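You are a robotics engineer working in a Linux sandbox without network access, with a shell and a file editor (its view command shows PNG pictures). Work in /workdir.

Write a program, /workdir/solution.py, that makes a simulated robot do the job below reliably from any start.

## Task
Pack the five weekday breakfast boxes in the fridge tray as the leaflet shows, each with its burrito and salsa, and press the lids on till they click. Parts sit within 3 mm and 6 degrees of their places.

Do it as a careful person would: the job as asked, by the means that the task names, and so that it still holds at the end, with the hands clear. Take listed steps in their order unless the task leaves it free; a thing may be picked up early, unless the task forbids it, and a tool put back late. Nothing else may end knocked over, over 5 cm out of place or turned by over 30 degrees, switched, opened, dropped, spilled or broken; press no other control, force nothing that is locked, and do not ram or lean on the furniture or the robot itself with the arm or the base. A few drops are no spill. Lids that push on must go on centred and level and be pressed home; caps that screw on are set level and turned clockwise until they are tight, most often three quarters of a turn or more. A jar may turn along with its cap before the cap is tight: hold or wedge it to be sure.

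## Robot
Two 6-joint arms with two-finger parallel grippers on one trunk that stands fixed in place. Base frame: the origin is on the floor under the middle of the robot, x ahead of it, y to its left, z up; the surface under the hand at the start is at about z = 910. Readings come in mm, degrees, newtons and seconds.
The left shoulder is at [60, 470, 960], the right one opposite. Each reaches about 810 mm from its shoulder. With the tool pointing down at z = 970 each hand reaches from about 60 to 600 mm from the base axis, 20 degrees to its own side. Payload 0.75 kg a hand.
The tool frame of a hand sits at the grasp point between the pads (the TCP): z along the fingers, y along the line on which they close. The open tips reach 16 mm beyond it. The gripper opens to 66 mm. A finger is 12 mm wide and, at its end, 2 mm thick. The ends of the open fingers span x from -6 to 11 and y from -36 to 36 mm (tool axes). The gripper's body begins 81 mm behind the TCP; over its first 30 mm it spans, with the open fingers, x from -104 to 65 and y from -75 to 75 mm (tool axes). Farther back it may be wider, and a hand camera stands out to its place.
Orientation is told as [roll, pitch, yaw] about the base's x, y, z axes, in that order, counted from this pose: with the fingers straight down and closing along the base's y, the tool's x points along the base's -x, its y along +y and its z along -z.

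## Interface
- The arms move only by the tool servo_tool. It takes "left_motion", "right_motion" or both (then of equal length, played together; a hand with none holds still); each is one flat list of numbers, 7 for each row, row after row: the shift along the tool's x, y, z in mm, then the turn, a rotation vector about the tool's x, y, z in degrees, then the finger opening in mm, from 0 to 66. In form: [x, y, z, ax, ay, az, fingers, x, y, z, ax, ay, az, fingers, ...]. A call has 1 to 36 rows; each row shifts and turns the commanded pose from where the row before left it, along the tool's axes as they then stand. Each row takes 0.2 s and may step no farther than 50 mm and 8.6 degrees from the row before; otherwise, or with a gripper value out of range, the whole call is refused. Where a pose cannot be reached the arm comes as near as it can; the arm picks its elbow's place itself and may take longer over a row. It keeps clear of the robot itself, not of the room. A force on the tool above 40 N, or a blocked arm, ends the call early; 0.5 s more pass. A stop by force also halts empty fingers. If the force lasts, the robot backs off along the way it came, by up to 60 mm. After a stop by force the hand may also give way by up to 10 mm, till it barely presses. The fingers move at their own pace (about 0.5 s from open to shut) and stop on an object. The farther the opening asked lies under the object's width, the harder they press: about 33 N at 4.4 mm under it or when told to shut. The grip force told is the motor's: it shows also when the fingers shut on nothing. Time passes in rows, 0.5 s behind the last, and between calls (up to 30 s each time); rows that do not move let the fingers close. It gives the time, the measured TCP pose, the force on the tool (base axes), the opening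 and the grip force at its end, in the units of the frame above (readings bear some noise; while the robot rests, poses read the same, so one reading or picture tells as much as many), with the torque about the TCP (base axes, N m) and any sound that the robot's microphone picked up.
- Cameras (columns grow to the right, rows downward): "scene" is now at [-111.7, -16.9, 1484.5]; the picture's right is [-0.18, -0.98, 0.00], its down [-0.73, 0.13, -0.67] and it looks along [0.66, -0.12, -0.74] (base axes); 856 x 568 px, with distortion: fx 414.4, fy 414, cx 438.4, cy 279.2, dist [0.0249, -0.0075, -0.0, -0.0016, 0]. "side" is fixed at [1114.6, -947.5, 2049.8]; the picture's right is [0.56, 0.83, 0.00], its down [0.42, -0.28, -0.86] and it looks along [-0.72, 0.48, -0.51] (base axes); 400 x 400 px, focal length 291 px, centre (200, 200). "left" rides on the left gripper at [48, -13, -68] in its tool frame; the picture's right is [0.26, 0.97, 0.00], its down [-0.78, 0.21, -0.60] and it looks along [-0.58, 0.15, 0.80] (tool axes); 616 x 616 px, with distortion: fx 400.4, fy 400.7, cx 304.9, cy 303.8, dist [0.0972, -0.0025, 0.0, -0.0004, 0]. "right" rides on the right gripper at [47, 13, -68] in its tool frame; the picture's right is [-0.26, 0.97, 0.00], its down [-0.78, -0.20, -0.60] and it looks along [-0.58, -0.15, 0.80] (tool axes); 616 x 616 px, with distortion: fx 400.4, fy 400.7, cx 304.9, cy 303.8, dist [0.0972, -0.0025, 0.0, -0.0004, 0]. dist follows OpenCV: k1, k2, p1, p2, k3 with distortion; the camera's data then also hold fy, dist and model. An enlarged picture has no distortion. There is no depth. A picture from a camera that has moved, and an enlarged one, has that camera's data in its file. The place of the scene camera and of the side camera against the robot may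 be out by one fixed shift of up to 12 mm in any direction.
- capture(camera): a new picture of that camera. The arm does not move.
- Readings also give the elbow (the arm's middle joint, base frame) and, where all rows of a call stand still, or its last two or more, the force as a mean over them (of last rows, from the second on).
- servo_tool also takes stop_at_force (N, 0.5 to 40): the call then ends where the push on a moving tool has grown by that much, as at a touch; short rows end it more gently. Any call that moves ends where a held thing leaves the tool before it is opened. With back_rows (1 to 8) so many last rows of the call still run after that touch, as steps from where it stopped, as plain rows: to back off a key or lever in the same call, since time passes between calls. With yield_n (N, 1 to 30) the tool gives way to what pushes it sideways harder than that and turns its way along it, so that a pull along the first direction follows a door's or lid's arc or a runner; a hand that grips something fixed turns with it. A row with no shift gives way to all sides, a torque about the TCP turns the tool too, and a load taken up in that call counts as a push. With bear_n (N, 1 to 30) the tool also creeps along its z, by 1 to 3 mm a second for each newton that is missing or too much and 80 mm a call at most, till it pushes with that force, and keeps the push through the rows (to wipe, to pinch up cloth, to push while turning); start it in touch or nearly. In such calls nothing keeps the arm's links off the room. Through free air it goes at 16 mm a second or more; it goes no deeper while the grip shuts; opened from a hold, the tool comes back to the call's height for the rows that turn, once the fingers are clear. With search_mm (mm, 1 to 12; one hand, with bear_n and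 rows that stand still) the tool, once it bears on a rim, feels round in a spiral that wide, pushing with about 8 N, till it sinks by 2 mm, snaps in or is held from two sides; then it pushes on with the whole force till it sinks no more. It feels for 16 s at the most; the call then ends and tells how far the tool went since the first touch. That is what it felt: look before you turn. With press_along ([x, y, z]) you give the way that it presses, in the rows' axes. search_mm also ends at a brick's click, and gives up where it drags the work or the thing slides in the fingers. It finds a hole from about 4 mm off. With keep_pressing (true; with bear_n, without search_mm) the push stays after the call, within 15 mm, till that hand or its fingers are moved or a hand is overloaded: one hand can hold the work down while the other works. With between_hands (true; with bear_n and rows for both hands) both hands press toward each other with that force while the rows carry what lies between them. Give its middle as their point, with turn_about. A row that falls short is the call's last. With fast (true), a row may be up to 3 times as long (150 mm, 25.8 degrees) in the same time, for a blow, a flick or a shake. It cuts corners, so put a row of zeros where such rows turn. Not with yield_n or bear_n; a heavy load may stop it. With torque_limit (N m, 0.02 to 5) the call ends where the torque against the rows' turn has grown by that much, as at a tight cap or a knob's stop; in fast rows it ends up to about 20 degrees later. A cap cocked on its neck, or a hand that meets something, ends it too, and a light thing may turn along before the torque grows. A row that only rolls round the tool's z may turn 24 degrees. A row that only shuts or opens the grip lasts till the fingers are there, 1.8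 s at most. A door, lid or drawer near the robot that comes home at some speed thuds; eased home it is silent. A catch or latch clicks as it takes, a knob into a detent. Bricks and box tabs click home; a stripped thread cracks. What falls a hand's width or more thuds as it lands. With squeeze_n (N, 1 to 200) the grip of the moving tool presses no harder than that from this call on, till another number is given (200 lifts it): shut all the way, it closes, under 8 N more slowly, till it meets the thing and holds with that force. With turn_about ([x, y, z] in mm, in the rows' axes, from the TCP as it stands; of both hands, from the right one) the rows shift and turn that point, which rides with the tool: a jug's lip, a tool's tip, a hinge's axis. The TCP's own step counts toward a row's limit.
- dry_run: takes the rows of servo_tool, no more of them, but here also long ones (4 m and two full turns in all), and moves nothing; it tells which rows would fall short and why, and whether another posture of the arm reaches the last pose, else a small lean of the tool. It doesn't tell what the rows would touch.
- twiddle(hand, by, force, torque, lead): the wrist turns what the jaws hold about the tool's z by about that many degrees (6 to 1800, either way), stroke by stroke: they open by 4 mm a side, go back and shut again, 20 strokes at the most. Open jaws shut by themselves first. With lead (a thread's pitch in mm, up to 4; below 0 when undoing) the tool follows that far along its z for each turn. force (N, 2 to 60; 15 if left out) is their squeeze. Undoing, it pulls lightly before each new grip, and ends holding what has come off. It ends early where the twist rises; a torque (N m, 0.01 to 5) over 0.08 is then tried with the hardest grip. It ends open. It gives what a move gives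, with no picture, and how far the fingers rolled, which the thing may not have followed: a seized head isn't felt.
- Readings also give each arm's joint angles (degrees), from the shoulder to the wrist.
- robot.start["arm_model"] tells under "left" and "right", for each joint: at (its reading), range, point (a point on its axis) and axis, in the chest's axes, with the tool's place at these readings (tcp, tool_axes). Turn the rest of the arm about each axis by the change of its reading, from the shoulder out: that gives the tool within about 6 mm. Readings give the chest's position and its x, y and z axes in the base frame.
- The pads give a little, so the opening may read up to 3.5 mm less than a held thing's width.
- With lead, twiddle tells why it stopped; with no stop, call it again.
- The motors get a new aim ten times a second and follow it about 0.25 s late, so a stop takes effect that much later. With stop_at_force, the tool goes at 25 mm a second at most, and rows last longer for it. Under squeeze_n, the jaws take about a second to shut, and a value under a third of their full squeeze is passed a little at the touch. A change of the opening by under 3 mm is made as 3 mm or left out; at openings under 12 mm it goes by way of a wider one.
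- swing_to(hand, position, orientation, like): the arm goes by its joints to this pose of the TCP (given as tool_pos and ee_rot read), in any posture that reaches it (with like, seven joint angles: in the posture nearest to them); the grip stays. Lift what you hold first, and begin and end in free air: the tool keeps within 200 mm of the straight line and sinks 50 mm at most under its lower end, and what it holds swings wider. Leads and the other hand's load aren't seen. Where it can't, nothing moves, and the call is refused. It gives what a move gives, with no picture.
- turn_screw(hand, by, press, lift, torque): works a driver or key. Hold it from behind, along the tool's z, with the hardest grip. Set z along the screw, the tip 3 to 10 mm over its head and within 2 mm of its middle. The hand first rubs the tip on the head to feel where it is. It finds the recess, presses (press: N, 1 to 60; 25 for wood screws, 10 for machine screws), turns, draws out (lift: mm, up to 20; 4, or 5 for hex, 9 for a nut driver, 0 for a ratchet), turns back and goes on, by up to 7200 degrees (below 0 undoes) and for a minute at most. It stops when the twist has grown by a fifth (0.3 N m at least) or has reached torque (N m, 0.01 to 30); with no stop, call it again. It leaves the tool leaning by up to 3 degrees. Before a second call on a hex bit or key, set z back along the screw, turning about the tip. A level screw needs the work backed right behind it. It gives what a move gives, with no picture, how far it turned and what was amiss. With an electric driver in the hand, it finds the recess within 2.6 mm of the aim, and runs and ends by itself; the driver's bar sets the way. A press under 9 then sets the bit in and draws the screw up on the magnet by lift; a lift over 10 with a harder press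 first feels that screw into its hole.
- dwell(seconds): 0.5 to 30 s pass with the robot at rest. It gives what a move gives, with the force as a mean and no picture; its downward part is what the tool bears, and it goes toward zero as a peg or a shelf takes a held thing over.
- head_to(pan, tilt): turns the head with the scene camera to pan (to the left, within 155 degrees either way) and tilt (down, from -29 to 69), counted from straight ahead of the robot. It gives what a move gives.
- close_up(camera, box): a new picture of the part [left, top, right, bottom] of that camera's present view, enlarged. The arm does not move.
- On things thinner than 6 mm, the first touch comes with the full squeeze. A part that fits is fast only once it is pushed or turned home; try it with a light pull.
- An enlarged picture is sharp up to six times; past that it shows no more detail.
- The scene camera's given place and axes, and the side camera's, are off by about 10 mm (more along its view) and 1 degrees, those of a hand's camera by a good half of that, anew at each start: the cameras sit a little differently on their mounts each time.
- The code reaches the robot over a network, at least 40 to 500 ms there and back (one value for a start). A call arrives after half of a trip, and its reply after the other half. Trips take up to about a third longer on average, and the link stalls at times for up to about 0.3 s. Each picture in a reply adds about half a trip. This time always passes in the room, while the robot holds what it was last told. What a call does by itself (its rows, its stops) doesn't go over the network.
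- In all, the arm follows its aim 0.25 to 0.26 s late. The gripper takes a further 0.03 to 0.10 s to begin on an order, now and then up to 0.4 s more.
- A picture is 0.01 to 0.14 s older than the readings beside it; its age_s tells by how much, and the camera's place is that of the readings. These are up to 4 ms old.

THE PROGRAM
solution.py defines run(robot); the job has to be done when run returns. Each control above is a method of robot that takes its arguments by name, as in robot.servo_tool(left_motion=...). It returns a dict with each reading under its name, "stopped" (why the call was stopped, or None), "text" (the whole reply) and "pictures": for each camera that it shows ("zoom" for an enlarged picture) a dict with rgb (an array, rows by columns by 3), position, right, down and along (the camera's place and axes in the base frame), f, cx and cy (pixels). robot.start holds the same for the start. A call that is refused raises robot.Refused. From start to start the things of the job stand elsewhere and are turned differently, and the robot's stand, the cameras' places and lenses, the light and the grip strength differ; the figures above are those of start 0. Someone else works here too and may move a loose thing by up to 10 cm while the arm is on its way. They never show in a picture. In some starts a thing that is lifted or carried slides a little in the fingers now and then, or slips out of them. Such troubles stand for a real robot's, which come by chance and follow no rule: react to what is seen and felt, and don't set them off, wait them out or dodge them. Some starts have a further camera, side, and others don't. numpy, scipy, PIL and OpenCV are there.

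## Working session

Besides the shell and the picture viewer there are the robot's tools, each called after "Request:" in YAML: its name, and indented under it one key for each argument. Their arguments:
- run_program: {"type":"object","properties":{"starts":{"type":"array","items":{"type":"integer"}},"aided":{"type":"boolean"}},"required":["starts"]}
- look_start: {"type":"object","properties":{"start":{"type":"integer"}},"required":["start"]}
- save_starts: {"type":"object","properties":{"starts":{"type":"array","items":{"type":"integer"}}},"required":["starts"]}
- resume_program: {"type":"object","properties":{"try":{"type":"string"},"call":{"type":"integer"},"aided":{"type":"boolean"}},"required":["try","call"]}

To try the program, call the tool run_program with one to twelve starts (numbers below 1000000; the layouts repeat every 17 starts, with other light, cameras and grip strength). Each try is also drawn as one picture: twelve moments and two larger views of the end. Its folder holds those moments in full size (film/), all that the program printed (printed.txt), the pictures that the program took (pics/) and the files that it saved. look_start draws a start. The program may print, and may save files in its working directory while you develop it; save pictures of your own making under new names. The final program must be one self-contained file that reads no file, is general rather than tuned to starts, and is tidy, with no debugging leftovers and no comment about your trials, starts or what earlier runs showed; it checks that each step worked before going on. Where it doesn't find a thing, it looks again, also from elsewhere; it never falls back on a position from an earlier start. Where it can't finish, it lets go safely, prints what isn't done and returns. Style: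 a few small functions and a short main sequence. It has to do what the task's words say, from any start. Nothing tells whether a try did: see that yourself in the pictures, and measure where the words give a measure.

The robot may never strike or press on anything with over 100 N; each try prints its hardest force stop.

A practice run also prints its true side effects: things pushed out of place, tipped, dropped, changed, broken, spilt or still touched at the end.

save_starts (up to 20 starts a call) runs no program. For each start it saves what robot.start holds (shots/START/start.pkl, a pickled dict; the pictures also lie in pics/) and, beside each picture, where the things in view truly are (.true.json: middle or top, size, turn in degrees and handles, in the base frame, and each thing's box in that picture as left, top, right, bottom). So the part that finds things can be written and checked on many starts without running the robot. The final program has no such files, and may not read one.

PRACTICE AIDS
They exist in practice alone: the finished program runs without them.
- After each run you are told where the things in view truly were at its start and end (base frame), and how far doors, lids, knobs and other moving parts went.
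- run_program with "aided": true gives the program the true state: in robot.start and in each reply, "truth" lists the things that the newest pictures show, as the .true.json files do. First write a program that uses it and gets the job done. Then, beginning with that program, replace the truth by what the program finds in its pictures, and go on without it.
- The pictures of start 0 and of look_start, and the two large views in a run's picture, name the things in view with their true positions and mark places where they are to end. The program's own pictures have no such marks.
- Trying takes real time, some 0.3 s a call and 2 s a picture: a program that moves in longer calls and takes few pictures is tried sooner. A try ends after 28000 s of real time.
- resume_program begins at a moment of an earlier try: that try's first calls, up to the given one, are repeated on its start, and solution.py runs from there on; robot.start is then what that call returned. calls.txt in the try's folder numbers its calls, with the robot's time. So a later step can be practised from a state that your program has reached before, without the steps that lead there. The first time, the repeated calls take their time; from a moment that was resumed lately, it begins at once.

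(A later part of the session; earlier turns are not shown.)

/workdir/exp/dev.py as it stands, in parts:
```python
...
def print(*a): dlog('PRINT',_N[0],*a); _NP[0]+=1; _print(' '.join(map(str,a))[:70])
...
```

```bash
cd /workdir; cat p/g_move.py p/h_look.py
```

```text
# ---------------------------------------------------------------- moving an arm

GIVE = np.array([.2, .15, .09, .3, .3, .3])          # how far each joint yields, in degrees per N m
FRICTION = np.array([.15, .17, .12, .2, .17, .22])    # how far each trails its command, unloaded
MOST = np.array([.3, .5, 2, .4, 1, .5])               # the largest miss that is put down to such lag
TUCKED = np.array([0, 0, 92, 0, 70, 0])
SAFE = TABLE + 72                                    # nothing on the counter stands as high as this


def torques(hand, q, push):
    """The joints' load from the arm's weight, and from pushing on something with the tool."""
    T, axes, points = chain(hand, q)
    elbow, centre, z = points[2], points[3], T[:3, 2]
    masses = [(.8, .3 * points[1] + .7 * elbow, 2), (.73, .35 * elbow + .65 * centre, 3), (.12, centre + 50 * z, 5),
              (.85, centre + 115 * z - 12 * T[:3, 0], 6)]
    loads = [(at, [0, 0, -9.81 * mass], count) for mass, at, count in masses] + [(T[:3, 3], -np.asarray(push), 6)]
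    return sum((axes * np.cross(at - points, force)).sum(1) * (np.arange(6) < count) for at, force, count in loads) / 1e3


def eased(count):
    return (1 - np.cos(np.pi * np.arange(1, count + 1) / count)) / 2


def between(A, B, share):
    R = cv2.Rodrigues(np.radians(untwist(inv(A) @ B)[3:]) * share)[0]
    return pose(A[:3, 3] + share * (B[:3, 3] - A[:3, 3]), A[:3, :3] @ R)


def fewest_moves(J, miss, exact):
    """Joint changes that undo a miss; each joint that moves brings an error of its own, so few do."""
    best = (np.inf,)
    for use in product((0, 1), (1,), *[(0, 1)] * 4):
        A = J * use
        step = np.linalg.solve(A.T @ A + np.eye(6) / 2, exact * use / 2 - A.T @ miss)
        cost = norm(miss + J @ step) ** 2 + np.dot(use, [1.2, 0, 1.2, .4, .3, .2]) + norm(step - exact) ** 2 / 2
        if sum(use) > 1 and cost < best[0]:
            best = (cost, step * [1, 0, 1, 1, 1, 1])
    return best[1]


class Trouble(Exception):
    """A step did not go as planned."""


class Arm:
    """Drives one arm by true tool poses, making up for its sag and for the friction in its joints."""

    def __init__(self, robot, world, hand):
        self.robot, self.world, self.hand = robot, world, hand
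        self.reply, self.q = robot.start, joints(robot.start, hand)
        self.sent = None                  # the commanded pose; None while it is not known
        self.opening, self.view = OPEN, None
        self.origin = None                # the pose at which the load was taken up
        self.trim = np.zeros((2, 6))      # the lag that the model misses, for each sense and joint

    def call(self, name, **arguments):
        try:
            reply = getattr(self.robot, name)(**arguments)
        except self.robot.Refused as refusal:
            raise Trouble(refusal) from None
        self.world.clicks += any(sound in reply['text'] for sound in ('snap', 'click'))
        if name != 'capture':
            self.reply, self.q = reply, joints(reply, self.hand)
        return reply

    def read(self, name):
        return self.reply[f'{self.hand}_{name}']

    def pose(self):
        return self.world.tool(self.hand, self.q)

    def load(self):
        return next((part for part in self.world.known() if part.hand == self.hand), None)

    def command(self, q, sense=0, push=(0, 0, 0)):
        """The angles to ask for to bring the joints to q, moving in these senses (0: staying put)."""
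        load = torques(self.hand, q, push)
        trim = (self.trim[0] * (1 - sense) + self.trim[1] * (1 + sense)) / 2
        return q - GIVE * load + sense * (FRICTION + .075 * abs(load)) + trim

    def swing(self, q):
        """Commands these joint angles outright, which makes the commanded pose known."""
        T = forward(self.hand, q)
        self.call('swing_to', hand=self.hand, position=T[:3, 3].tolist(), like=np.insert(q, 2, 0).tolist(),
                  orientation=Rotation.from_matrix(T[:3, :3] @ DOWN).as_euler('xyz', degrees=True).tolist())
        self.sent = T

    def send(self, commands, **options):
        """Commands these joint angles one after the other (None: the same again)."""
        if self.sent is None:
            self.call('servo_tool', **{self.hand + '_motion': [*25 * self.pose()[2, :3], 0, 0, 0, self.opening]})
            self.swing(self.command(self.q))
        rows = []
        for q in commands:
            T = self.sent if q is None else forward(self.hand, q)
            step = untwist(inv(self.sent) @ T)
            count = int(max(norm(step[:3]) / 48, norm(step[3:]) / 8.3)) + 1
            way = [self.sent] + [between(self.sent, T, k / count) for k in range(1, count + 1)]
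            rows += [[*untwist(inv(A) @ B), self.opening] for A, B in zip(way, way[1:])]
            self.sent = T
        for chunk in np.array_split(rows, (len(rows) + 35) // 36):
            if self.call('servo_tool', **{self.hand + '_motion': chunk.ravel().tolist()}, **options)['stopped']:
                self.sent = None
                raise Trouble(self.reply['stopped'])

    def follow(self, path, learn=.2, push=(0, 0, 0)):
        """Moves through joint readings and ends with the joints at ease; learns how they trail."""
        commands, last, sense = [], self.q.copy(), np.zeros(6, int)
        for q in path:
            moving = abs(q - last) > .02
            sense[moving], last[moving] = np.sign(q - last)[moving], q[moving]
            commands.append(self.command(q, sense, push))
        self.send(commands + [commands[-1]] * 2 + [self.command(path[-1], 0, push)])
        share = np.where(sense, learn * np.array([1 - sense / 3, 1 + sense / 3]) * .75, .8)
        self.trim += share * (path[-1] - self.q).clip(-MOST, MOST)

    def probes(self):
        """The points, in the tool's frame, whose places matter most."""
        part = self.load()
        if part is None:
            return TIP + np.array([(0, 0, 0), (0, 35, 0), (0, -35, 0), (0, 0, 0)])
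        length = SIZE[part.kind][0]
        return apply(self.world.pose(part), np.array([(length, 0, 0), (-length, 0, 0), (0, 30, 0), (0, -30, 0)]))

    def misses(self, q, T):
        """How far the probes lie, at joint readings q, from their places at T."""
        return apply(self.world.tool(self.hand, q), self.probes()) - apply(T, self.probes())

    def levelled(self, T, height=0):
        """The joint readings once the shoulder alone has brought the tool to this height over T."""
        q, radius = self.q.copy(), norm((apply(T, self.probes()).mean(0) - shoulder(self.hand))[:2])
        for _ in range(4):
            q[1] += np.degrees((self.misses(q, T)[:, 2].mean() - height) / radius)
        return q

    def hover(self, T, height):
        """The pose to which the shoulder alone lifts the tool from T."""
        radius = norm((T[:3, 3] - shoulder(self.hand))[:2])
        return self.world.tool(self.hand, self.world.aim(self.hand, T) - [0, np.degrees(height / radius), 0, 0, 0, 0])

    def astray(self, T):
        """By how much the shoulder alone would miss T."""
        return norm(self.misses(self.levelled(T), T) * [1, 1, .5], axis=1).max()

    def settle(self, T, tolerance=.8):
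        """Sets the other joints so that the shoulder alone can lower the tool to T; gives the error left."""
        for attempt in range(8):
            if self.astray(T) < tolerance + .1 * attempt or attempt == 7:
                return self.astray(T)
            q = self.levelled(T)
            miss = self.misses(q, T)
            J = np.array([(self.misses(q + e, T) - miss).ravel() for e in np.eye(6)]).T
            self.follow([self.q + fewest_moves(J, miss.ravel(), self.world.aim(self.hand, T) - q)], .6)

    def stroke(self, T, height=0, tolerance=np.inf):
        """Moves the shoulder alone to a height over T; gives the error in height that is left."""
        errors = []
        for attempt in range(4):
            way = self.levelled(T, height) - self.q
            self.follow(self.q + eased(int(abs(way[1]) / .7) + 1)[:, None] * way, .5 * (tolerance < np.inf))
            errors.append(self.misses(self.q, T)[:, 2].mean() - height)
            blocked = attempt and min(errors) > 6
            if blocked or abs(errors[-1]) < tolerance + .6 * attempt:
                break
        return errors[-1]

    def bear(self, force):
        """Pushes straight down on what the tool touches, swelling to this force and fading again."""
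        light, full = [self.command(self.q, 0, (0, 0, -push)) for push in (force / 2, force)]
        self.send([light, full] + [None] * 4 + [light, self.command(self.q)])

    def within_reach(self, T):
        """The pose, drawn level toward the shoulder if it lies too far."""
        w = self.world.wrist(self.hand, T)
        room = np.sqrt(max((REACH + .5) ** 2 - w[2] ** 2, 0))
        return pose([*(w[:2] * min(room / norm(w[:2]) - 1, 0)), 0]) @ T

    def straight(self, A, B, step):
        count = int(max(norm(B[:3, 3] - A[:3, 3]), 4 * norm(untwist(inv(A) @ B)[3:])) / step * 1.5) + 1
        return [self.within_reach(between(A, B, share)) for share in eased(count)]

    def points(self):
        """Points on the hand and on what it holds, in the tool's frame."""
        part, points = self.load(), hand_points(OPEN)[0]
        return np.vstack([points, apply(self.world.pose(part), hull_points(part.kind))]) if part else points

    def above(self, T):
        """The pose, lifted until the hand and its load pass over everything."""
        return self.within_reach(raised(T, max(SAFE - apply(T, self.points())[:, 2].min(), 0)))

    def arcs(self, A, B):
        """Ways from A to B round the shoulder that keep a load nearly level, the plainest first."""
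        ends = []
        for T in (A, B):
            w = wrist(self.hand, T)
            angles = Rotation.from_matrix(T[:3, :3] @ np.diag([1, -1, -1])).as_euler('ZXY', degrees=True)
            ends.append(np.r_[np.degrees(np.arctan2(w[1], w[0])), norm(w[:2]), w[2], angles])
        start, change = ends[0], ends[1] - ends[0]
        short = wrap(change[3])
        for draw, change[3] in product((0, 50, 110), (short, short - 360 * np.sign(short))):
            share = eased(int(max(norm(A[:3, 3] - B[:3, 3]) / 28, abs(change[3]) / 5.5, draw / 10, 4)) + 1)
            azimuth, radius, z, yaw, roll, pitch = (start + share[:, None] * change).T
            R = attitude(yaw, -pitch, roll)
            w = turn(2, azimuth)[:, :, 0] * (radius - draw * np.sin(np.pi * share))[:, None] + z[:, None] * [0, 0, 1]
            yield pose(shoulder(self.hand) + w + HAND * R[:, :, 2], R)

    def detours(self, A, B):
        """Ways from A to B joint by joint, with the arm drawn in more and more."""
        ends = self.world.aim(self.hand, np.array([A, B]))
        for share in (0, .25, .5, .75, 1):
            stops = [ends[0], *(ends + share * (TUCKED - ends) * [0, 1, 1, 1, 1, 0]), ends[1]]
            yield [self.world.tool(self.hand, a + part * (b - a)) for a, b in zip(stops, stops[1:])
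                   for part in eased(int(abs((b - a) / [2.5, 3, 4, 5, 5, 6]).max()) + 1)]

    def travel(self, T):
        """Goes up, over everything and down to T."""
        here = self.pose()
        A, B, points = self.above(here), self.above(T), self.points()
        needed = min(room_distance(self.world, apply(np.array([A, B]), points)).min() - 2, 12)
        for route in (*self.arcs(A, B), *self.detours(A, B)):
            route = np.array([A] + [self.above(stop) for stop in route])
            q = self.world.aim(self.hand, route)
            excess = np.maximum(LOWEST - q, q - HIGHEST).clip(0)
            if (excess < excess[0] + 2.5).all() and abs(np.diff(q, axis=0)).max() < 35 \
                    and room_distance(self.world, apply(route, points)).min() > needed:
                self.trim *= .5
                way = [*self.straight(here, A, 22), *route[1:], *self.straight(B, T, 22)]
                return self.follow(self.world.aim(self.hand, np.array(way)))
        raise Trouble(f'the {self.hand} arm has no clear way')

    def fingers(self, opening, **options):
        self.opening = opening
        self.send([None] * 2, **options)

    def look(self):
        self.view = View(self.call('capture', camera=self.hand), self.reply, self.hand)
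        return observe(self.world, self.view)


# ---------------------------------------------------------------- looking round

# Where each camera goes to look down on the counter: x, y on the hand's own side, z, yaw and tilt.
SURVEY = [(480, 70, 1190, -20, 40), (330, 40, 1200, -35, 30), (320, 280, 1250, -10, 30), (500, 330, 1270, 10, 38),
          (640, 380, 1260, 15, 49), (520, 520, 1270, 30, 38), (330, 500, 1250, 35, 28), (650, 480, 1190, -25, 54),
          (450, 430, 1220, -60, 30), (530, 240, 1240, -50, 40), (360, 150, 1200, -80, 28), (300, 380, 1200, -50, 25)]


def vantage(hand, x, y, z, yaw, tilt):
    """The tool's pose that puts its camera at x, y, z."""
    R = attitude(yaw, tilt)
    return pose([x, y, z] - R @ MOUNT[hand][:3, 3], R)


def look_from(arm, x, y, z, yaw, tilt):
    s = SIDE[arm.hand]
    arm.opening = OPEN
    arm.travel(vantage(arm.hand, x, s * y, z, s * yaw, tilt))
    return arm.look()


def park(arm):
    """Takes the hand to its own side, out of the other's way."""
    s = SIDE[arm.hand]
    if s * arm.pose()[1, 3] < 380 or arm.pose()[2, 3] < 1100:
        arm.travel(vantage(arm.hand, 380, s * 440, 1230, -np.sign(arm.q[5]) * s * 30, 25))


def take_turn(arms, hand):
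    for other in arms.values():
        if other.hand != hand:
            park(other)
    with suppress(Trouble):               # letting go under load shifts the commanded pose unannounced
        arms[hand].swing(arms[hand].command(arms[hand].q))
    return arms[hand]


def inspect(arm, T, height=230):
    """Looks down on a place from about this height, with as little a turn of the arm as will do."""
    world, hand = arm.world, arm.hand
    yaw, tilt, back = np.meshgrid(np.arange(-180, 180, 10), np.arange(15, 56, 5), np.arange(0, 161, 40))
    R = attitude(yaw.ravel(), tilt.ravel())
    toward = (shoulder(hand) - T[:3, 3]) * [1, 1, 0]
    eye = T[:3, 3] + [0, 0, height] + back.reshape(-1, 1) * toward / norm(toward)
    tools = pose(eye - R @ MOUNT[hand][:3, 3], R)
    seen = apply(inv(tools @ MOUNT[hand]), T[None, :3, 3])[:, 0]
    astray = norm(seen[:, :2] / seen[:, 2:] - [0, .2], axis=1)
    cost = strain(world, hand, tools) + 12 * astray + back.ravel() / 30
    cost += abs(world.aim(hand, tools) - arm.q).max(1) / 25
    cost[room_distance(world, apply(tools, arm.points())).min(1) < 12] = np.inf
    arm.travel(tools[cost.argmin()])
    return arm.look()


def survey(arms, wanted):
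    """Looks round with both hands until the wanted parts are found; False if some stay missing."""
    for views in (SURVEY[:7], SURVEY[7:]):
        for hand in SIDE:
            for view in views:
                if all(part.base is not None for part in wanted):
                    return True
                look_from(take_turn(arms, hand), *view)
    return all(part.base is not None for part in wanted)


def seek(arms, part):
    """Looks for a part from several sides where it was last, and then everywhere."""
    for aside, height in ((0, 290), (70, 220), (-70, 220)):
        if part.base is None and part.last is not None:
            arm = take_turn(arms, 'left' if part.last[1, 3] > 0 else 'right')
            inspect(arm, pose([0, aside, 0]) @ part.last, height)
    return survey(arms, [part])
```

```bash
cd /workdir; cat p/i_job.py; cat exp/dev.py
```

```text
# ---------------------------------------------------------------- picking and placing

HOVER, CLEAR, NEAR = 45, 21, 12
SQUEEZE = {'box': 25, 'burrito': 12, 'cup': 12, 'lid': 15}


def offset(kind, A, B):
    """How far apart two poses of a part are: level distance and turn."""
    D = inv(B) @ A
    return norm(D[:2, 3]), abs(wrap(heading(D), {'box': 360, 'cup': 1e-6}.get(kind, 180)))


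def alike(kind, T, other):
    """Of the poses in which a part looks as it does at T, the nearest to the other."""
    turns = T @ pose([0, 0, 0], turn(2, np.arange(0, 360, {'box': 360, 'cup': 1}.get(kind, 180))))
    return turns[(turns[:, :3, :3] * other[:3, :3]).sum((1, 2)).argmax()]


def vagueness(arm, part):
    """The standard error of the part's place against this hand."""
    x, y, *_, yaw = np.diag(arm.world.spread(arm, part))
    return np.sqrt(x + y + yaw * (part.kind != 'cup') * np.radians(SIZE[part.kind][0]) ** 2)


def slipping(world, part, doubt):
    """The root of a covariance for a held part that may slide (along, across, up) and turn about the fingertips."""
    back = inv(world.pose(part)) @ pose(TIP)
    R = np.c_[np.cross(back[:3, 1], [0, 0, 1]), back[:3, 1], [0, 0, 1]]
    lever, turning = np.radians(np.cross(back[:3, 3], np.eye(3)).T), R * (.15 if part.kind == 'cup' else 1)
    return np.block([[R, lever @ turning], [0 * R, turning]]) * doubt


def approach(arm, part, tool):
    """Hovers over a part and measures it anew, since someone may have moved it; gives the tool's pose at it."""
    world, expected = arm.world, arm.world.pose(part)

    def seen_there(fits):
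        if part.base is None or np.greater(offset(part.kind, world.pose(part), expected), (6, 5)).any():
            raise Trouble(f'the {part} has moved')
        return part in fits and vagueness(arm, part) < 1.2

    arm.travel(arm.hover(tool, HOVER))
    world.loosen(part, resting(3, 2))
    if not seen_there(arm.look()):
        seen_there(inspect(arm, expected, 200))
        arm.travel(arm.hover(tool, HOVER))
        seen_there(arm.look())
    return alike(part.kind, world.pose(part), expected) @ inv(expected) @ tool


def holds(arm, grasp):
    return max(grasp.width - 7, 1) < arm.read('opening') < grasp.width + 5


def seize(arm, part, grasp, T):
    """Lowers the open fingers from just above the tool pose T, and closes them on the part."""
    world = arm.world
    arm.settle(T, 1.5)
    for attempt in range(3):
        arm.stroke(T, CLEAR)
        arm.settle(T, 1)
        if abs(arm.stroke(T, 0, 1.2)) < 4 and arm.astray(T) < 3:
            break
    else:
        raise Trouble(f'the fingers did not get down at the {part}')
    arm.fingers(0, squeeze_n=SQUEEZE[part.kind] if grasp.width > 10 else 200)
    held, pinched = inv(arm.pose()) @ world.pose(part), grasp.width < 10
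    if not pinched:                   # the fingers have centred it
        middle = apply(inv(held), TIP[None]) * [part.kind != 'cup', 0, 1]
        held = pose(apply(held, middle)[0] * [0, -1, 0]) @ held
    world.put(part, held, np.zeros(6), arm.hand)
    world.loosen(part, slipping(world, part, [1, 1.5, 1, 4, 2, 2] if pinched else [.7, .4, .7, .6, 1.5, 1.5]))


def pick(arm, part, grasp, tool):
    arm.opening = grasp.opening
    T = approach(arm, part, tool)
    seize(arm, part, grasp, T)
    arm.origin = arm.pose()
    if not holds(arm, grasp):
        raise Trouble(f'the fingers missed the {part}')
    arm.stroke(T, HOVER)
    check_load(arm, part, grasp)


def check_load(arm, part, grasp):
    """Measures how the part sits in the fingers, where it may have slid."""
    world = arm.world
    arm.look()
    world.loosen(part, slipping(world, part, [.8, .15, .8, .3, 1.5, .3]))
    fit = track(world, arm.view, part, slipping(world, part, [5, .3, 5, 1, 8, 1]))
    if not holds(arm, grasp) or (fit and fit.match < .5 and len(world.failed) < 4):
        raise Trouble(f'the {part} has slipped')


def release(arm, T, opening):
    """Opens the fingers, only a little while they are low, and lifts them clear."""
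    arm.fingers(opening)
    arm.stroke(T, HOVER)
    arm.opening = OPEN
    arm.stroke(T, 2 * HOVER)


def place(arm, part, grasp, target, tool):
    """Sets the held part down with the tool near the given pose; target() tells where, by the newest pictures."""
    world = arm.world

    def aim():
        return alike(part.kind, target(), tool @ world.pose(part)) @ inv(world.pose(part))

    capping = part.kind == 'lid' and target()[2, 3] > TABLE + 20      # a clear lid can't be made out over the tray
    arm.travel(arm.hover(aim(), HOVER))
    for height, limit in ((HOVER, 3.5), (NEAR, 2.5)):
        if height == NEAR:
            arm.stroke(aim(), NEAR)
        if not capping:
            check_load(arm, part, grasp)
        elif height == HOVER:
            arm.look()
        T = aim()
        if arm.settle(T) > limit or not holds(arm, grasp):
            raise Trouble(f'the {part} does not get over its place')
    opening = min(arm.read('opening') + (5 if grasp.width > 10 else 14), OPEN)
    heights = [h for h in np.arange(-.5, 9) if clearance(world, apply(raised(T, h), hand_points(opening)[0])).min() > 1.2]
    if not heights or (arm.stroke(T, heights[0], 2) > 4.5 and not world.clicks):
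        raise Trouble(f'the {part} does not go down')
    down = arm.pose() @ world.pose(part)
    world.put(part, pose([*down[:2, 3], target()[2, 3]], turn(2, heading(down))), [1.5, 1.5, 1, .7, .7, 1.5])
    release(arm, T, opening)
    if capping:
        return
    if part not in arm.look():
        inspect(arm, down, 200)
    if part.base is None:
        raise Trouble(f'the {part} is not where it was put')


# ---------------------------------------------------------------- working on lids with the fingertips

def touch(arms, lid, options):
    """Brings the fingertips just short of a lid in the cheapest of these ways; gives arm, way and tool pose."""
    world = arms['left'].world
    spot = Spot(world, lid, world.pose(lid), options, False).check()
    costs = spot.costs.min(0) + [option.cost for option in options]
    if np.isinf(costs.min()):
        raise Trouble('no hand reaches a lid')
    option, T = options[costs.argmin()], spot.tool(costs.argmin())
    arm = take_turn(arms, option.hand)
    arm.opening = option.opening if option.width else 0
    if lid.day is None:
        T = approach(arm, lid, T)
    else:
        arm.travel(arm.hover(T, HOVER))
    arm.settle(T, 1.5)
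    arm.stroke(T, NEAR)
    arm.settle(T, 1.5)
    return arm, option, T


def drag(arms, lid):
    """Draws a lid that lies too far for a grasp toward the robot."""
    world = arms['left'].world
    start = world.pose(lid)
    arm, rake, T = touch(arms, lid, rakes())
    rake.cost += 1
    arm.stroke(T, 0, 2)
    way = (T @ inv(rake.T))[:3, :3] @ rake.way
    end = pose(way) @ T
    arm.follow(world.aim(arm.hand, np.array(arm.straight(T, end, 6))), 0, (0, 0, 0 if rake.width else -3))
    arm.stroke(end, HOVER)
    arm.opening = OPEN
    world.lose(lid, pose(way / 2) @ start)
    inspect(arm, lid.last, 250)


def press(arms, lid):
    """Presses on a lid, and harder if it does not click."""
    arm, _, T = touch(arms, lid, presses())
    for force in (20, 28, 32):
        arm.stroke(T, 1)
        arm.bear(force)
        arm.stroke(T, NEAR)
        if arm.world.clicks:
            break
    arm.stroke(T, HOVER)


def shut(arms, lid, grasp, tool):
    """Presses a lid home; one that won't click is taken off again, to be set on anew."""
    world = arms['left'].world
    if not world.clicks:
        persist(arms, lambda arms: press(arms, lid), 3)
    lid.clicked = world.clicks > 0
    if not lid.clicked:
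        arm, T = take_turn(arms, grasp.hand), alike('lid', world.pose(lid), tool @ inv(grasp.T)) @ grasp.T
        arm.opening = grasp.opening
        arm.travel(arm.hover(T, HOVER))
        seize(arm, lid, grasp, raised(T, 6))
        arm.stroke(T, HOVER)
        raise Trouble('a lid did not click')


# ---------------------------------------------------------------- the job

def accept(world, part, day, grace=0):
    """Counts a part as packed if it sits well; the more often it didn't, the less strict the test."""
    limits = np.array([2.4 if part.kind == 'burrito' else 2, 3.5]) + .25 * part.tries + grace
    good = part.base is not None and all((offset(part.kind, world.pose(part), T) < limits).all()
                                         for T in seats(world, part.kind, day))
    part.day, part.tries = (day, part.tries) if good else (None, part.tries + 1)
    return good


def review(arm, tool, day):
    """Measures a day's box from where this hand will bring the lid; tells if all still sits well."""
    world = arm.world
    packed = [world.filled(kind, day) for kind in ('box', 'burrito', 'cup')]
    arm.opening = OPEN
    arm.travel(arm.hover(tool, 90))
    arm.look()
    for part in packed:
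        world.loosen(part, resting(1.5, 1))
        track(world, arm.view, part, resting(6, 4))
    return all(accept(world, part, day, .5) for part in packed if part.base is not None) \
        and all(part.day == day for part in packed)


def carry(arms, part, day):
    """Takes a part one leg of the way to its place; False if no way leads there."""
    world = arms['left'].world
    goal = goal_pose(world, part.kind, day)
    close = offset(part.kind, world.pose(part), goal)[0] < 10
    strays = [other for other in beneath(world, part.kind, goal, 0) if other.day is None and other is not world.tray]
    cost, grasp, start, spot = plan(world, part, goal)
    if cost == np.inf or (set(strays) - {part} and not close):
        return close and accept(world, part, day, 1)
    arm, index, last = take_turn(arms, grasp.hand), start.options.index(grasp), spot.T is goal
    if last and part.kind == 'lid' and not review(arm, spot.tool(index), day):
        return True
    world.failed.append(grasp)        # stays if the carry fails, so that the next try differs
    pick(arm, part, grasp, start.tool(index))
    world.clicks = 0
    place(arm, part, grasp, lambda: goal_pose(world, part.kind, day) if last else spot.T, spot.tool(index))
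    if last and part.kind == 'lid':
        part.day = day
        shut(arms, part, grasp, spot.tool(index))
    elif last:
        accept(world, part, day)
    world.failed.clear()
    return True


def fill(arms, kind, days):
    """Does the next thing toward filling these days with parts of one kind; False if nothing can be done."""
    world = arms['left'].world
    loose = [part for part in world.standing() if part.kind == kind and part.day is None and part.tries < 8]
    for day in days:
        goal = goal_pose(world, kind, day)
        for part in sorted(loose, key=lambda part: norm((world.pose(part) - goal)[:3, 3])):
            if part.hue == LEAFLET[kind][day] and carry(arms, part, day):
                return True
    far = [part for part in loose if kind == 'lid' and world.pose(part)[0, 3] > 560]
    if far:
        drag(arms, min(far, key=lambda part: world.pose(part)[0, 3]))
    return bool(far)


def advance(arms):
    """Does the next thing in the leaflet's order; False if nothing is left that can be done."""
    world, ready = arms['left'].world, range(4, -1, -1)
    for part in world.parts:
        if part.base is None and part.tries < 6:
            part.tries += 3 * (not seek(arms, part))
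            return True
    for kind in LEAFLET:
        days = [day for day in ready if not world.filled(kind, day)]
        if days and fill(arms, kind, days):
            return True
        ready = [day for day in ready if day not in days]
    return False


def recover(arms):
    """Frees the hands after trouble: what one holds goes back to where it was taken up."""
    for arm in arms.values():
        part = arm.load()
        if part:
            arm.call('dwell', seconds=2)          # fingers that have lost it come to shut
        if part and arm.read('opening') > 1:
            arm.travel(arm.hover(arm.origin, HOVER))
            arm.settle(arm.origin, 2)
            arm.stroke(arm.origin, 1, 3)
        here = arm.pose()
        if part:
            arm.world.lose(part, here @ arm.world.pose(part))
        if part or here[2, 3] < SAFE + HOVER:
            release(arm, here, min(arm.read('opening') + 6, OPEN))
            inspect(arm, pose([*here[:2, 3], TABLE]), 290)


def look_round(arms):
    for arm in arms.values():
        arm.swing(inverse(arm.hand, vantage(arm.hand, 380, SIDE[arm.hand] * 440, 1230, SIDE[arm.hand] * 30, 25)))
        arm.look()
    survey(arms, arm.world.parts)
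    if arm.world.tray.base is not None:
        arm.world.leaflet = leaflet_span(arm.world)
    return arm.world.tray.base is None


def stand_clear(arms):
    recover(arms)
    for arm in arms.values():
        park(arm)


def persist(arms, step, rounds):
    """Repeats a step for as long as it tells of more to do, and recovers from trouble on the way."""
    troubled = False
    for _ in range(rounds):
        try:
            if troubled:
                recover(arms)
            troubled = False
            if not step(arms):
                return
        except Trouble as trouble:
            print('Trying again:', trouble)
            troubled = True


def run(robot):
    world = World()
    arms = {hand: Arm(robot, world, hand) for hand in SIDE}
    persist(arms, look_round, 3)
    if world.tray.base is not None:
        persist(arms, advance, 90)
    persist(arms, stand_clear, 4)
    missing = [f'{DAYS[day]} {kind}' for kind in LEAFLET for day in range(5) if not world.filled(kind, day)]
    missing += [f'{DAYS[lid.day]} click' for lid in world.parts if lid.kind == 'lid' and lid.day is not None
                and not lid.clicked]
    print('Not done: ' + ', '.join(missing) if missing else 'All five boxes are packed and their lids have clicked.')


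import pickle as _pk, time as _tm
_LOG=open('log.txt','w'); _N=[0]; _T0=_tm.time()
def dlog(*a): _LOG.write(' '.join(map(str,a))+'\n'); _LOG.flush()
np.set_printoptions(precision=1,suppress=True,linewidth=200)
def snapshot(w): return dict(x=w.x.copy(),P=w.P.astype(np.float32),parts=[(p.base,p.hand,p.day,p.tries) for p in w.parts],last_q=dict(w.last_q),leaflet=w.leaflet)
_last={}
def tdiff(r):
    out=[]
    for t in r.get('truth') or []:
        c=np.array(t['centre']); k=t['name'].split()[-1][:3]
        near=[(norm(c-v),kk) for kk,v in _last.items() if kk[0]==k]
        dist,key=min(near) if near else (1e9,None)
        if dist>20: _last[(k,len(_last))]=c
        elif dist>0:
            if c[2]<943 and abs(c[2]-_last[key][2])<2: out.append(f'{k}{c.astype(int).tolist()}{(c-_last[key]).astype(int).tolist()}')
            _last[key]=c
    if out: dlog('   ~',_N[0],*out)
_call=Arm.call
def _dcall(self,name,**a):
    r=_call(self,name,**a); _N[0]+=1
    tdiff(r)
    extra=[l for l in r['text'].split('\n') if l and not l.startswith(('t:','left','right','chest','head'))]
    if r.get('stopped') or (extra and name!='capture'): dlog('   !',_N[0],name,r.get('stopped'),extra)
    return r
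Arm.call=_dcall
_look=Arm.look
def _dlook(self,*a,**k):
    t=_tm.process_time(); p=self.load(); before=p and self.world.pose(p); known=self.world.known(); f=_look(self,*a,**k); now=self.world.known()
    dlog('  look',_N[0],self.hand[0],'t=%.0f'%self.reply['t'],' '.join('%s%s:%.2f/%d'%(p.hue[0],p.kind[:3],x.match,x.seen) for p,x in f.items()),
         *['+'+str(q)+tr(q,self.world) for q in now if q not in known],*['LOST '+str(q) for q in known if q not in now]); return f
Arm.look=_dlook
_View=View
class View(_View):
    def __init__(self,shot,reply,hand):
        _View.__init__(self,shot,reply,hand); p=self.lens
        pic=dict(p); pic['rgb']=cv2.imencode('.png',p['rgb'])[1]
        with open('looks.pkl','ab') as f: _pk.dump(dict(n=_N[0],hand=hand,pic=pic,reply=reply,truth=shot.get('truth'),world=snapshot(_W[0])),f)
_W=[None]; _winit=World.__init__
def _dinit(self): _winit(self); _W[0]=self
World.__init__=_dinit
def perr(arm,T):
    A=arm.pose(); return np.r_[apply(A,TIP[None])[0]-apply(T,TIP[None])[0],untwist(inv(T)@A)[3:]]
_settle=Arm.settle
def _dsettle(self,T,*a,**k):
    n=_N[0]; r=_settle(self,T,*a,**k); dlog('   settle',_N[0],'%.1f'%r,'n',_N[0]-n,'d=%.0f'%norm(self.world.wrist(self.hand,T))); return r
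Arm.settle=_dsettle
_stroke=Arm.stroke
def _dstroke(self,T,h=0,*a,**k):
    n=_N[0]; r=_stroke(self,T,h,*a,**k)
    if h<20: dlog('   stroke',_N[0],h,'%.1f'%r,'n',_N[0]-n,self.misses(self.levelled(T),T)[:2].ravel(),'F',self.read('ft_force'))
    return r
Arm.stroke=_dstroke
_fingers=Arm.fingers
def _dfingers(self,o,**k):
    n=self.reply['t']; r=_fingers(self,o,**k); dlog('   fingers',_N[0],o,'->',self.read('opening'),self.read('grip_force'),'%.1fs'%(self.reply['t']-n)); return r
Arm.fingers=_dfingers
def desc(g):
    t=np.degrees(np.arctan2(np.hypot(*g.T[:2,2]),-g.T[2,2]))*np.sign(g.T[2,0]+1e-9); tip=apply(g.T,TIP[None])[0]
    return f"{g.hand[0].upper()}{'p' if g.width<10 else ''}{tip[0]:.0f}/{t:.0f}"
def show(w):
    for p in w.parts: dlog(' ',p,'?' if p.base is None else '%.1f %.1f %.1f %.1f'%(*w.pose(p)[:3,3],heading(w.pose(p))),p.hand or '',p.day)
def tr(part,w):
    return '?' if part.base is None else '(%.0f,%.0f,%.0f,%.0f)'%(*w.pose(part)[:3,3],heading(w.pose(part)))
def _wrap(name,fmt):
    f=globals()[name]
    def g(*a,**k):
        dlog(name.upper(),_N[0],fmt(*a,**k))
        try: return f(*a,**k)
        except Trouble as e: dlog('TROUBLE in',name,e); raise
    globals()[name]=g
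_wrap('pick',lambda arm,part,g,T:f'{part} {tr(part,arm.world)} {desc(g)}')
_wrap('drag',lambda arms,lid:tr(lid,_W[0])); _wrap('press',lambda arms,lid:tr(lid,_W[0])); _wrap('recover',lambda arms:''); _wrap('survey',lambda arms,w:len(w))
_wrap('inspect',lambda arm,T,h=0:T[:2,3])
_place=place
def place(arm,part,grasp,target,tool):
    dlog('PLACE',_N[0],part,target()[:3,3],round(heading(target())))
    try: _place(arm,part,grasp,target,tool)
    except Trouble as e: dlog('TROUBLE in place',e); raise
    dlog('   result',untwist(inv(target())@alike(part.kind,arm.world.pose(part),target())))
_snaps={}
_advance=advance
def advance(arms):
    _snaps[_N[0]]=dict(world=snapshot(_W[0]),arms={h:dict(sent=a.sent,opening=a.opening,trim=a.trim.copy(),origin=a.origin) for h,a in arms.items()})
    with open('snaps.pkl','ab') as f: _pk.dump((_N[0],_snaps.pop(_N[0])),f)
    dlog('ADVANCE',_N[0])
    if _NP[0]>MAXTROUBLE or max(a.reply['t'] for a in arms.values())>MAXT: _print('DEV CAP'); return False
    return _advance(arms)
_NP=[0]; MAXTROUBLE=6; MAXT=2600
_send=Arm.send
def _dsend(self,c,**k):
    return _send(self,c,**k)
Arm.send=_dsend
_send2=Arm.send
def _dsend2(self,c,**k):
    q0=self.q.copy()
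    try: return _send2(self,c,**k)
    finally:
        with open('moves.pkl','ab') as f: _pk.dump(dict(n=_N[0],hand=self.hand,q0=q0,c=c,q=self.q.copy(),F=self.read('ft_force'),trim=self.trim.copy()),f)
Arm.send=_dsend2
_bear=Arm.bear
def _dbear(self,f):
    a=self.pose(); _bear(self,f); dlog('   bear',_N[0],f,'tip',apply(self.pose(),TIP[None])[0],'by',apply(self.pose(),TIP[None])[0]-apply(a,TIP[None])[0],self.read('ft_force'))
Arm.bear=_dbear
_touch=touch
def touch(arms,lid,options):
    r=_touch(arms,lid,options); dlog('   touch',desc(r[1]),r[1].way,apply(r[2],TIP[None])[0]); return r
_accept=accept
def accept(world,part,day,*a):
    r=_accept(world,part,day,*a)
    dlog('   ACCEPT' if part.day==day else '   REJECT',part,day,*([untwist(inv(T)@alike(part.kind,world.pose(part),T))[[0,1,2,5]] for T in seats(world,part.kind,day)] if part.base is not None else [])); return r
_wrap('seek',lambda arms,p:f'{p} {None if p.last is None else p.last[:2,3]}')
_check=check_load
def check_load(arm,part,grasp):
    b=arm.world.pose(part); _F.clear()
    try: _check(arm,part,grasp)
    finally: dlog('   load',_N[0],_F.get(part),'held',untwist(inv(b)@arm.world.pose(part)),'op',arm.read('opening'))
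_F={}; _track=track
def track(world,view,part,leeway=None):
    f=_track(world,view,part,leeway); _F[part]=f and '%.2f/%d'%(f.match,f.seen); return f
_wrap('review',lambda arm,T,day:day); _wrap('shut',lambda arms,lid,g,T:f'{lid.day} clicks {_W[0].clicks}')
_print=print
def print(*a): dlog('PRINT',_N[0],*a); _NP[0]+=1; _print(' '.join(map(str,a))[:70])
def finale(robot):
    show(_W[0]); T=[]
    for c in ('scene','side','left','right'):
        try: T+=robot.capture(camera=c).get('truth') or []
        except robot.Refused: pass
    _pk.dump(dict(world=snapshot(_W[0]),truth=T,start=robot.start.get('truth'),t=robot.dwell(seconds=.5)['t']),open('end.pkl','wb'))
_run=run
def run(robot):
    guarded(_run,robot)
def guarded(f,robot):
    import traceback
    for g in (f,finale):
        try: g(robot)
        except Exception as e: dlog('CRASH',traceback.format_exc()); _print('CRASH',repr(e)[:100])
```

```bash
cd /workdir; cat exp/loads.py; grep -h -A12 -E "^PICK.* [LR]p" runs/032_start*/log.txt | grep -E "^PICK|load" | awk '/^PICK/{if($NF ~ /p/){printf "\n%s ", $NF; n=0; on=1}else{on=0}} /load/{if(on&&n<1){$1="";$2="";printf "%s", $0; n++}}' | sort | head -70
```

```text
import sys,re,glob,numpy as np
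for run in sorted(glob.glob(f'/workdir/runs/{sys.argv[1]}*')):
    k=0
    for l in open(run+'/log.txt'):
        if l.startswith('PICK'): k=0; cur=' '.join(l.split()[2:])
        if l.startswith('   load'):
            k+=1; v=np.array(l.split('[')[1].split(']')[0].split(),float); m=l.split()[2]
            if np.abs(v[:3]).max()>2.2 or np.abs(v[3:5]).max()>3 or m=='None' or float(m.split('/')[0])<.76: print(run[-2:],l.split()[1],cur,'#%d'%k,m,v,l.split()[-1])

Lp-56/35   1.00/29 held [ 0.3 -2. -1.9 -3.2 0.2 -0.2] op 1.8
Lp-56/41   1.00/30 held [-0.1 -2.5 -1.1 -3.4 -0. 0.1] op 1.8
Lp-81/20   0.87/23 held [-0.1 0.3 -1.9 -1.1 1. 0.4] op 1.8
Lp-81/41   1.00/24 held [-0.3 0.1 -3.4 0.1 2.6 0.1] op 1.7
Lp-81/41   1.00/27 held [-0.4 -0. -3.5 -0.1 2.5 0.2] op 1.8
Lp-81/41   1.00/28 held [-0.7 -0.1 -3.8 0.5 2.6 -0.1] op 1.8
Lp-81/41   1.00/28 held [-1.7 -1.1 -3.9 0.1 3.2 -0.2] op 1.9
Lp-81/46   1.00/21 held [-1.5 0.2 -3.9 0.2 2.7 0.2] op 1.8
Lp-81/51   1.00/29 held [-0.7 -1. -5.6 -0.2 4. -0.2] op 1.8
Lp-81/51   1.00/31 held [-1.3 0.4 -5.1 0.3 3.7 0.1] op 1.8
Lp81/35   1.00/21 held [ 1.6 -0.3 -3.2 0.4 -2.3 0.3] op 1.8
Lp81/35   None held [-0. 0. 0. 0. -0. -0.] op 1.8
Lp81/41 
Lp81/41   1.00/20 held [ 1.2 0.4 -4.1 0.4 -3. 0.1] op 1.8
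Lp81/41   None held [ 0. 0. 0. 0. -0. -0.] op 1.9
Lp81/41   None held [-0. 0. 0. -0. 0. 0.] op 1.8
Lp81/41   None held [-0. 0. 0. 0. 0. -0.] op 1.8
Lp81/41   None held [-0. 0. 0. 0. 0. 0.] op 1.7
Rp-31/35   0.97/40 held [-0.9 -0.3 -0.1 -0.9 1.2 0.5] op 1.9
```

```bash
cd /workdir; cat exp/first.py; python3 exp/first.py 032 bur | head -70
```

```text
# believed miss of the last stroke against the measured result, for each final placement
import sys,re,glob,numpy as np
np.set_printoptions(precision=1,suppress=True,linewidth=200)
vec=lambda s:np.array(s.split(),float)
rows=[]
for run in sorted(glob.glob(f'/workdir/runs/{sys.argv[1]}*')):
    cur=None
    for l in open(run+'/log.txt'):
        if l.startswith('PICK'): cur=dict(run=run[-2:],n=l.split()[1],kind=l.split()[3],g=l.split()[-1],z=int(l.split(',')[2]),placing=False,loads=[])
        if cur is None: continue
        if l.startswith('PLACE'): cur['placing']=True
        if l.startswith('   load'): cur['loads'].append(vec(l.split('[')[1].split(']')[0]))
        if cur['placing'] and l.startswith('   stroke') and l.split()[2]!='12' and 'miss' not in cur:
            m=vec(l.split('[')[1].split(']')[0]); cur.update(miss=(m[:2]+m[3:5])/2,h=float(l.split()[2]),dz=float(l.split()[3]),k=int(l.split()[5]))
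        if l.startswith('   result'): cur['res']=vec(l.split('[')[1].split(']')[0])
        if ('ACCEPT' in l or 'REJECT' in l) and 'res' in cur and cur['kind']==l.split()[2] and '[' in l:
            cur['tray'],cur['box']=[vec(s.split(']')[0]) for s in l.split('[')[1:3]]; cur['ok']=l.split()[0][0]; rows.append(cur); cur=None
for kind in ('box','burrito','cup'):
    for hand in 'LR':
        r=[c for c in rows if c['kind']==kind and c['g'][0]==hand and (c['z']<915 or kind=='box')]
        if not r: continue
        m=np.array([c['miss'] for c in r]); e=np.array([c['res'][:2] for c in r])
        print(kind,hand,len(r),'miss',m.mean(0),m.std(0),'result',e.mean(0),e.std(0),'result-miss',(e-m).mean(0),(e-m).std(0),'h %.1f dz %.1f±%.1f'%(np.mean([c['h'] for c in r]),np.mean([c['dz'] for c in r]),np.std([c['dz'] for c in r])),'rej',sum(c['ok']=='R' for c in r))
        if len(sys.argv)>2 and kind==sys.argv[2]:
            for c in r: print('    ',c['run'],c['n'],c['g'],c['ok'],'h',c['h'],c['dz'],c['k'],'miss',c['miss'],'res',c['res'][:2],'tray',c['tray'][:2],'load',sum(c['loads'])[:5])
box L 29 miss [ 0.1 -0.2] [0.5 0.7] result [ 0.2 -0.5] [0.6 0.8] result-miss [ 0.1 -0.2] [0.4 0.4] h -0.5 dz 1.4±0.6 rej 0
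box R 22 miss [ 0.3 -0.2] [0.5 0.6] result [0.2 0.1] [0.6 0.6] result-miss [-0.1  0.2] [0.3 0.4] h -0.5 dz 1.4±0.4 rej 0
burrito L 20 miss [ 0.1 -0.1] [0.7 0.6] result [ 0.5 -0.6] [1.2 0.7] result-miss [ 0.4 -0.5] [0.9 0.5] h 3.8 dz -0.4±1.0 rej 5
burrito R 29 miss [-0.   0.2] [0.7 0.7] result [0.3 0.5] [0.5 0.8] result-miss [0.3 0.3] [0.6 0.4] h 4.0 dz -0.2±1.2 rej 1
cup L 4 miss [0.1 0. ] [0.4 0.4] result [ 0.  -0.3] [0.4 0.7] result-miss [-0.1 -0.3] [0.4 0.3] h -0.5 dz 1.2±0.4 rej 0
cup R 46 miss [0.2 0.2] [0.6 0.7] result [0.1 0.3] [0.6 0.7] result-miss [-0.1  0.1] [0.3 0.4] h -0.5 dz 1.4±0.6 rej 3
```

```bash
cd /workdir; python3 - <<'E'
import glob,numpy as np
near=[];fin=[]
for run in sorted(glob.glob('runs/032*')):
    placing=False
    for l in open(run+'/log.txt'):
        if l.startswith('PICK'): placing=False; kind=l.split()[3]
        if l.startswith('PLACE'): placing=True; k=0
        if l.startswith(('PRESS','DRAG','RECOVER')): placing=False
        if placing and l.startswith('   stroke'):
            w=l.split()
            if w[2]=='12': near.append((float(w[3]),run[-2:],w[1],kind))
            else: fin.append((float(w[3]),int(w[5]),run[-2:],w[1],kind))
e=np.array([n[0] for n in near]); print(len(e),e.mean(),e.std()); print(sorted(near)[:5],sorted(near)[-12:])
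for kind in ('box','burrito','cup','lid'):
    f=[x for x in fin if x[4]==kind]; print(kind,len(f),np.bincount([x[1] for x in f]),sorted(f)[-10:])
E
```

```text
261 -0.26321839080459764 2.174430736752451
[(-7.2, '36', '330', 'burrito'), (-5.9, '40', '359', 'burrito'), (-5.8, '22', '672', 'lid'), (-5.8, '43', '367', 'burrito'), (-5.5, '41', '219', 'box')] [(3.1, '41', '825', 'lid'), (3.1, '43', '103', 'box'), (3.2, '36', '617', 'cup'), (3.7, '50', '58', 'box'), (3.9, '36', '820', 'lid'), (4.0, '50', '547', 'cup'), (6.1, '38', '105', 'box'), (6.1, '43', '201', 'box'), (6.5, '34', '332', 'burrito'), (7.3, '38', '756', 'lid'), (7.8, '38', '211', 'box'), (10.0, '43', '339', 'burrito')]
box 80 [ 0 60 16  2  2] [(2.0, 1, '50', '197', 'box'), (2.0, 2, '38', '279', 'box'), (2.0, 3, '46', '169', 'box'), (2.1, 2, '34', '112', 'box'), (2.2, 2, '43', '226', 'box'), (2.2, 2, '47', '203', 'box'), (2.4, 2, '36', '245', 'box'), (2.6, 2, '38', '188', 'box'), (4.4, 4, '34', '164', 'box'), (5.1, 4, '47', '141', 'box')]
burrito 63 [ 0 43 10  8  2] [(1.3, 2, '36', '334', 'burrito'), (1.4, 1, '41', '300', 'burrito'), (1.4, 3, '47', '302', 'burrito'), (1.5, 2, '36', '287', 'burrito'), (1.5, 3, '47', '279', 'burrito'), (1.9, 1, '41', '321', 'burrito'), (1.9, 1, '50', '424', 'burrito'), (2.0, 1, '36', '511', 'burrito'), (2.0, 1, '50', '268', 'burrito'), (2.2, 2, '36', '488', 'burrito')]
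cup 56 [ 0 41 14  1] [(1.9, 1, '46', '527', 'cup'), (2.0, 2, '41', '468', 'cup'), (2.0, 2, '43', '496', 'cup'), (2.0, 2, '47', '495', 'cup'), (2.1, 2, '36', '580', 'cup'), (2.3, 2, '50', '463', 'cup'), (2.4, 2, '22', '443', 'cup'), (2.4, 2, '36', '559', 'cup'), (2.4, 2, '40', '417', 'cup'), (2.7, 3, '40', '509', 'cup')]
lid 61 [ 0 40 16  1  4] [(1.8, 2, '43', '593', 'lid'), (2.2, 2, '34', '625', 'lid'), (2.8, 3, '34', '823', 'lid'), (4.8, 4, '34', '725', 'lid'), (4.8, 4, '40', '534', 'lid'), (4.9, 4, '22', '648', 'lid'), (5.3, 4, '41', '722', 'lid'), (6.2, 2, '50', '595', 'lid'), (6.6, 2, '47', '679', 'lid'), (14.3, 2, '38', '763', 'lid')]
```

```bash
cd /workdir; for p in 34:725 40:534 22:648 41:722 50:595 47:679 34:164 47:141; do s=${p%:*}; n=${p#*:}; echo "== $s"; grep -B9 -A3 "stroke $n " runs/032_start$s/log.txt | grep -v "^   ~" | cut -c1-170; done; cat exp/lids2.py | head -30
```

```text
== 34
   load 715 1.00/44 held [0.3 0.  0.6 0.1 0.  0.1] op 54.5
PLACE 715 clear lid [558.7  99.9 942.5] 0
  look 718 l t=1635 
   settle 719 0.4 n 1 d=532
   stroke 720 12 -0.0 n 1 [-1.1 -0.8 -0.1 -1.1 -1.3  0.1] F [5.1, -5.4, 1.1]
   settle 721 0.7 n 1 d=532
   stroke 725 -0.5 4.8 n 4 [ 2.  -1.   0.9  2.  -0.6 -0.9] F [-3.4, 1.6, 6.6]
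TROUBLE in place the clear lid does not go down
PRINT 725 Trying again: the clear lid does not go down
RECOVER 725 
== 40
PLACE 524 clear lid [ 557.  -252.6  942.2] -1
  look 527 r t=1222 
   settle 529 0.2 n 2 d=464
   stroke 530 12 0.3 n 1 [ 0.1  0.2  0.2  0.1 -0.3 -0.2] F [0.3, 0.5, -1.5]
   settle 530 0.4 n 0 d=464
   stroke 534 -0.5 4.8 n 4 [ 2.4  1.3  0.7  2.4  0.4 -0.7] F [-2.1, -1.7, 6.9]
TROUBLE in place the clear lid does not go down
PRINT 534 Trying again: the clear lid does not go down
RECOVER 534 
== 22
PLACE 636 clear lid [550.2  22.6 942.5] 0
  look 638 r t=1430 gtra:1.00/32
   settle 639 0.4 n 1 d=586
   stroke 640 12 -0.6 n 1 [-0.9 -1.  -0.  -0.9  0.3  0. ] F [-1.0, -1.5, -1.6]
   settle 644 0.8 n 4 d=586
   stroke 648 -0.5 4.9 n 4 [ 0.4  0.4 -0.7  0.4  1.4  0.7] F [3.1, 6.2, 3.9]
TROUBLE in place the clear lid does not go down
PRINT 648 Trying again: the clear lid does not go down
RECOVER 648 
== 41
PLACE 709 clear lid [559.2  -9.5 942.9] -1
   ! 710 servo_tool None ['the right upper arm leant on something, up to 6 N']
  look 712 r t=1703 
   settle 714 0.4 n 2 d=580
   stroke 715 12 -3.5 n 1 [ 0.   1.5 -0.3 -0.   1.   0.3] F [5.7, 8.7, 0.6]
   settle 718 0.7 n 3 d=580
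   stroke 722 -0.5 5.3 n 4 [ 1.4  3.1  0.9  1.4  1.5 -0.9] F [-3.8, -5.7, 0.9]
TROUBLE in place the clear lid does not go down
PRINT 722 Trying again: the clear lid does not go down
RECOVER 722 
== 50
  look 587 r t=1327 
   load 587 0.95/44 held [ 2.4  0.1 -0.9  0.2  0.9  0.2] op 54.5
PLACE 587 clear lid [ 556.2 -244.4  943.5] 1
  look 590 r t=1343 
   settle 591 0.4 n 1 d=439
   stroke 592 12 -0.5 n 1 [ 0.  -0.9  0.   0.  -0.2 -0. ] F [-1.1, 0.2, -1.3]
   settle 593 0.4 n 1 d=439
   stroke 595 -0.5 6.2 n 2 [ 2.4  0.6  0.3  2.4  0.5 -0.3] F [-1.4, -1.6, 3.9]
TROUBLE in place the clear lid does not go down
PRINT 595 Trying again: the clear lid does not go down
RECOVER 595 
== 47
  look 670 r t=1657 
   load 670 1.00/42 held [-0.2 -0.4 -1.  -0.1  0.2 -0.5] op 54.5
PLACE 670 clear lid [559.1 -23.  943.2] 2
  look 673 r t=1673 
   settle 675 0.9 n 2 d=555
   stroke 676 12 0.2 n 1 [-0.1  1.5  0.5 -0.1  1.7 -0.5] F [0.0, -0.1, -2.0]
   settle 677 0.9 n 1 d=555
   stroke 679 -0.5 6.6 n 2 [ 0.3  0.2  0.8  0.3  0.4 -0.8] F [-1.5, 0.1, 2.4]
TROUBLE in place the clear lid does not go down
PRINT 679 Trying again: the clear lid does not go down
RECOVER 679 
== 34
PLACE 152 yellow box [510.7 -28.5 924.7] 90
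  look 154 l t=368 gtra:0.92/65
   load 154 None held [ 0.  0.  0.  0. -0. -0.] op 1.9
   settle 157 0.4 n 3 d=541
   stroke 158 12 0.7 n 1 [-1.   0.5 -0.1 -0.1  0.5  0.1] F [0.7, -0.4, 0.1]
  look 159 l t=375 gtra:1.00/34
   load 159 None held [ 0.  0.  0.  0. -0. -0.] op 1.9
   settle 160 0.4 n 1 d=541
   stroke 164 -0.5 4.4 n 4 [-0.2 -2.3 -1.   1.9 -2.3  1. ] F [-3.1, 4.7, 2.2]
   fingers 165 15.9 -> 16.1 0.0 1.2s
  look 168 l t=389 gtra:0.95/200 ybox:1.00/45
== 47
   stroke 134 12 0.3 n 1 [ 0.1 -0.4 -0.6  0.7 -0.4  0.6] F [0.4, -0.4, -0.7]
  look 135 l t=371 
   load 135 None held [-0.  0.  0.  0.  0. -0.] op 1.9
   settle 137 0.4 n 2 d=350
   stroke 141 -0.5 5.1 n 4 [ 6.2  0.8 -0.7  8.6  0.8  0.7] F [-2.8, 0.1, 9.4]
TROUBLE in place the yellow box does not go down
PRINT 141 Trying again: the yellow box does not go down
RECOVER 141 
# believed miss of each lid at the first stroke onto its box, and the true box error against the belief
exec(open('/workdir/exp/base.py').read()); import re
def stream(f):
    with open(f,'rb') as h:
        while True:
            try: yield pickle.load(h)
            except EOFError: return
np.set_printoptions(precision=1)
for run in sorted(glob.glob(f'/workdir/runs/{sys.argv[1]}*')):
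    L=open(run+'/log.txt').read().split('\n'); M={m['n']:m for m in stream(run+'/moves.pkl')}; K={d['n']:d for d in stream(run+'/looks.pkl')}
    for i,l in enumerate(L):
        if l.startswith('PICK'): g=l.split()[-1]; load=''
        if l.startswith('   load'): load=re.sub(' +',' ',l.split('[')[1].split(']')[0])
        if l.startswith('PLACE') and 'lid' in l and float(re.findall(r'[\d.]+',l.split('[')[1])[2])>930:
            blk=L[i:]; blk=blk[:next(k for k,m in enumerate(blk) if m.startswith(('ADVANCE','RECOVER')))]
            st=[m for m in blk if m.startswith('   stroke') and m.split()[2] not in('12','1')]
            if not st: continue
            w=st[0].split(); n0=int(w[1])-int(w[5])+1; n=int([m for m in blk if m.startswith('  look')][0].split()[1]); d=K[n]
            W=restore(d['world']); observe(W,mkview(d)); lid=[p for p in W.known() if p.hand][0]
            tgt=np.array(re.findall(r'-?[\d.]+',l.split('[')[1])[:3],float); day=int(round(2-apply(inv(W.pose(W.tray)),tgt[None])[0,1]/86)); G=goal_pose(W,'lid',day)
            E=inv(G)@alike('lid',W.tool(lid.hand,M[n0]['q'])@W.pose(lid),G); e=untwist(E); ends=apply(E,np.array([[86,0,0],[-86,0,0.]]))
            out='BLOCKED' if any('go down' in m for m in blk) else 'NOCLICK' if any('not click' in m for m in blk) else 'snap-in-hand' if 'clicks 1' in ' '.join(blk) else 'ok'
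            print(run[-2:],n0,g,'day',day,'x %.1f y %.1f %.1f z %.1f %.1f'%(e[0],ends[0,1],ends[1,1],ends[0,2],ends[1,2]),'last dz',w[3],'n',w[5],out,'| load',load,flush=True)
```

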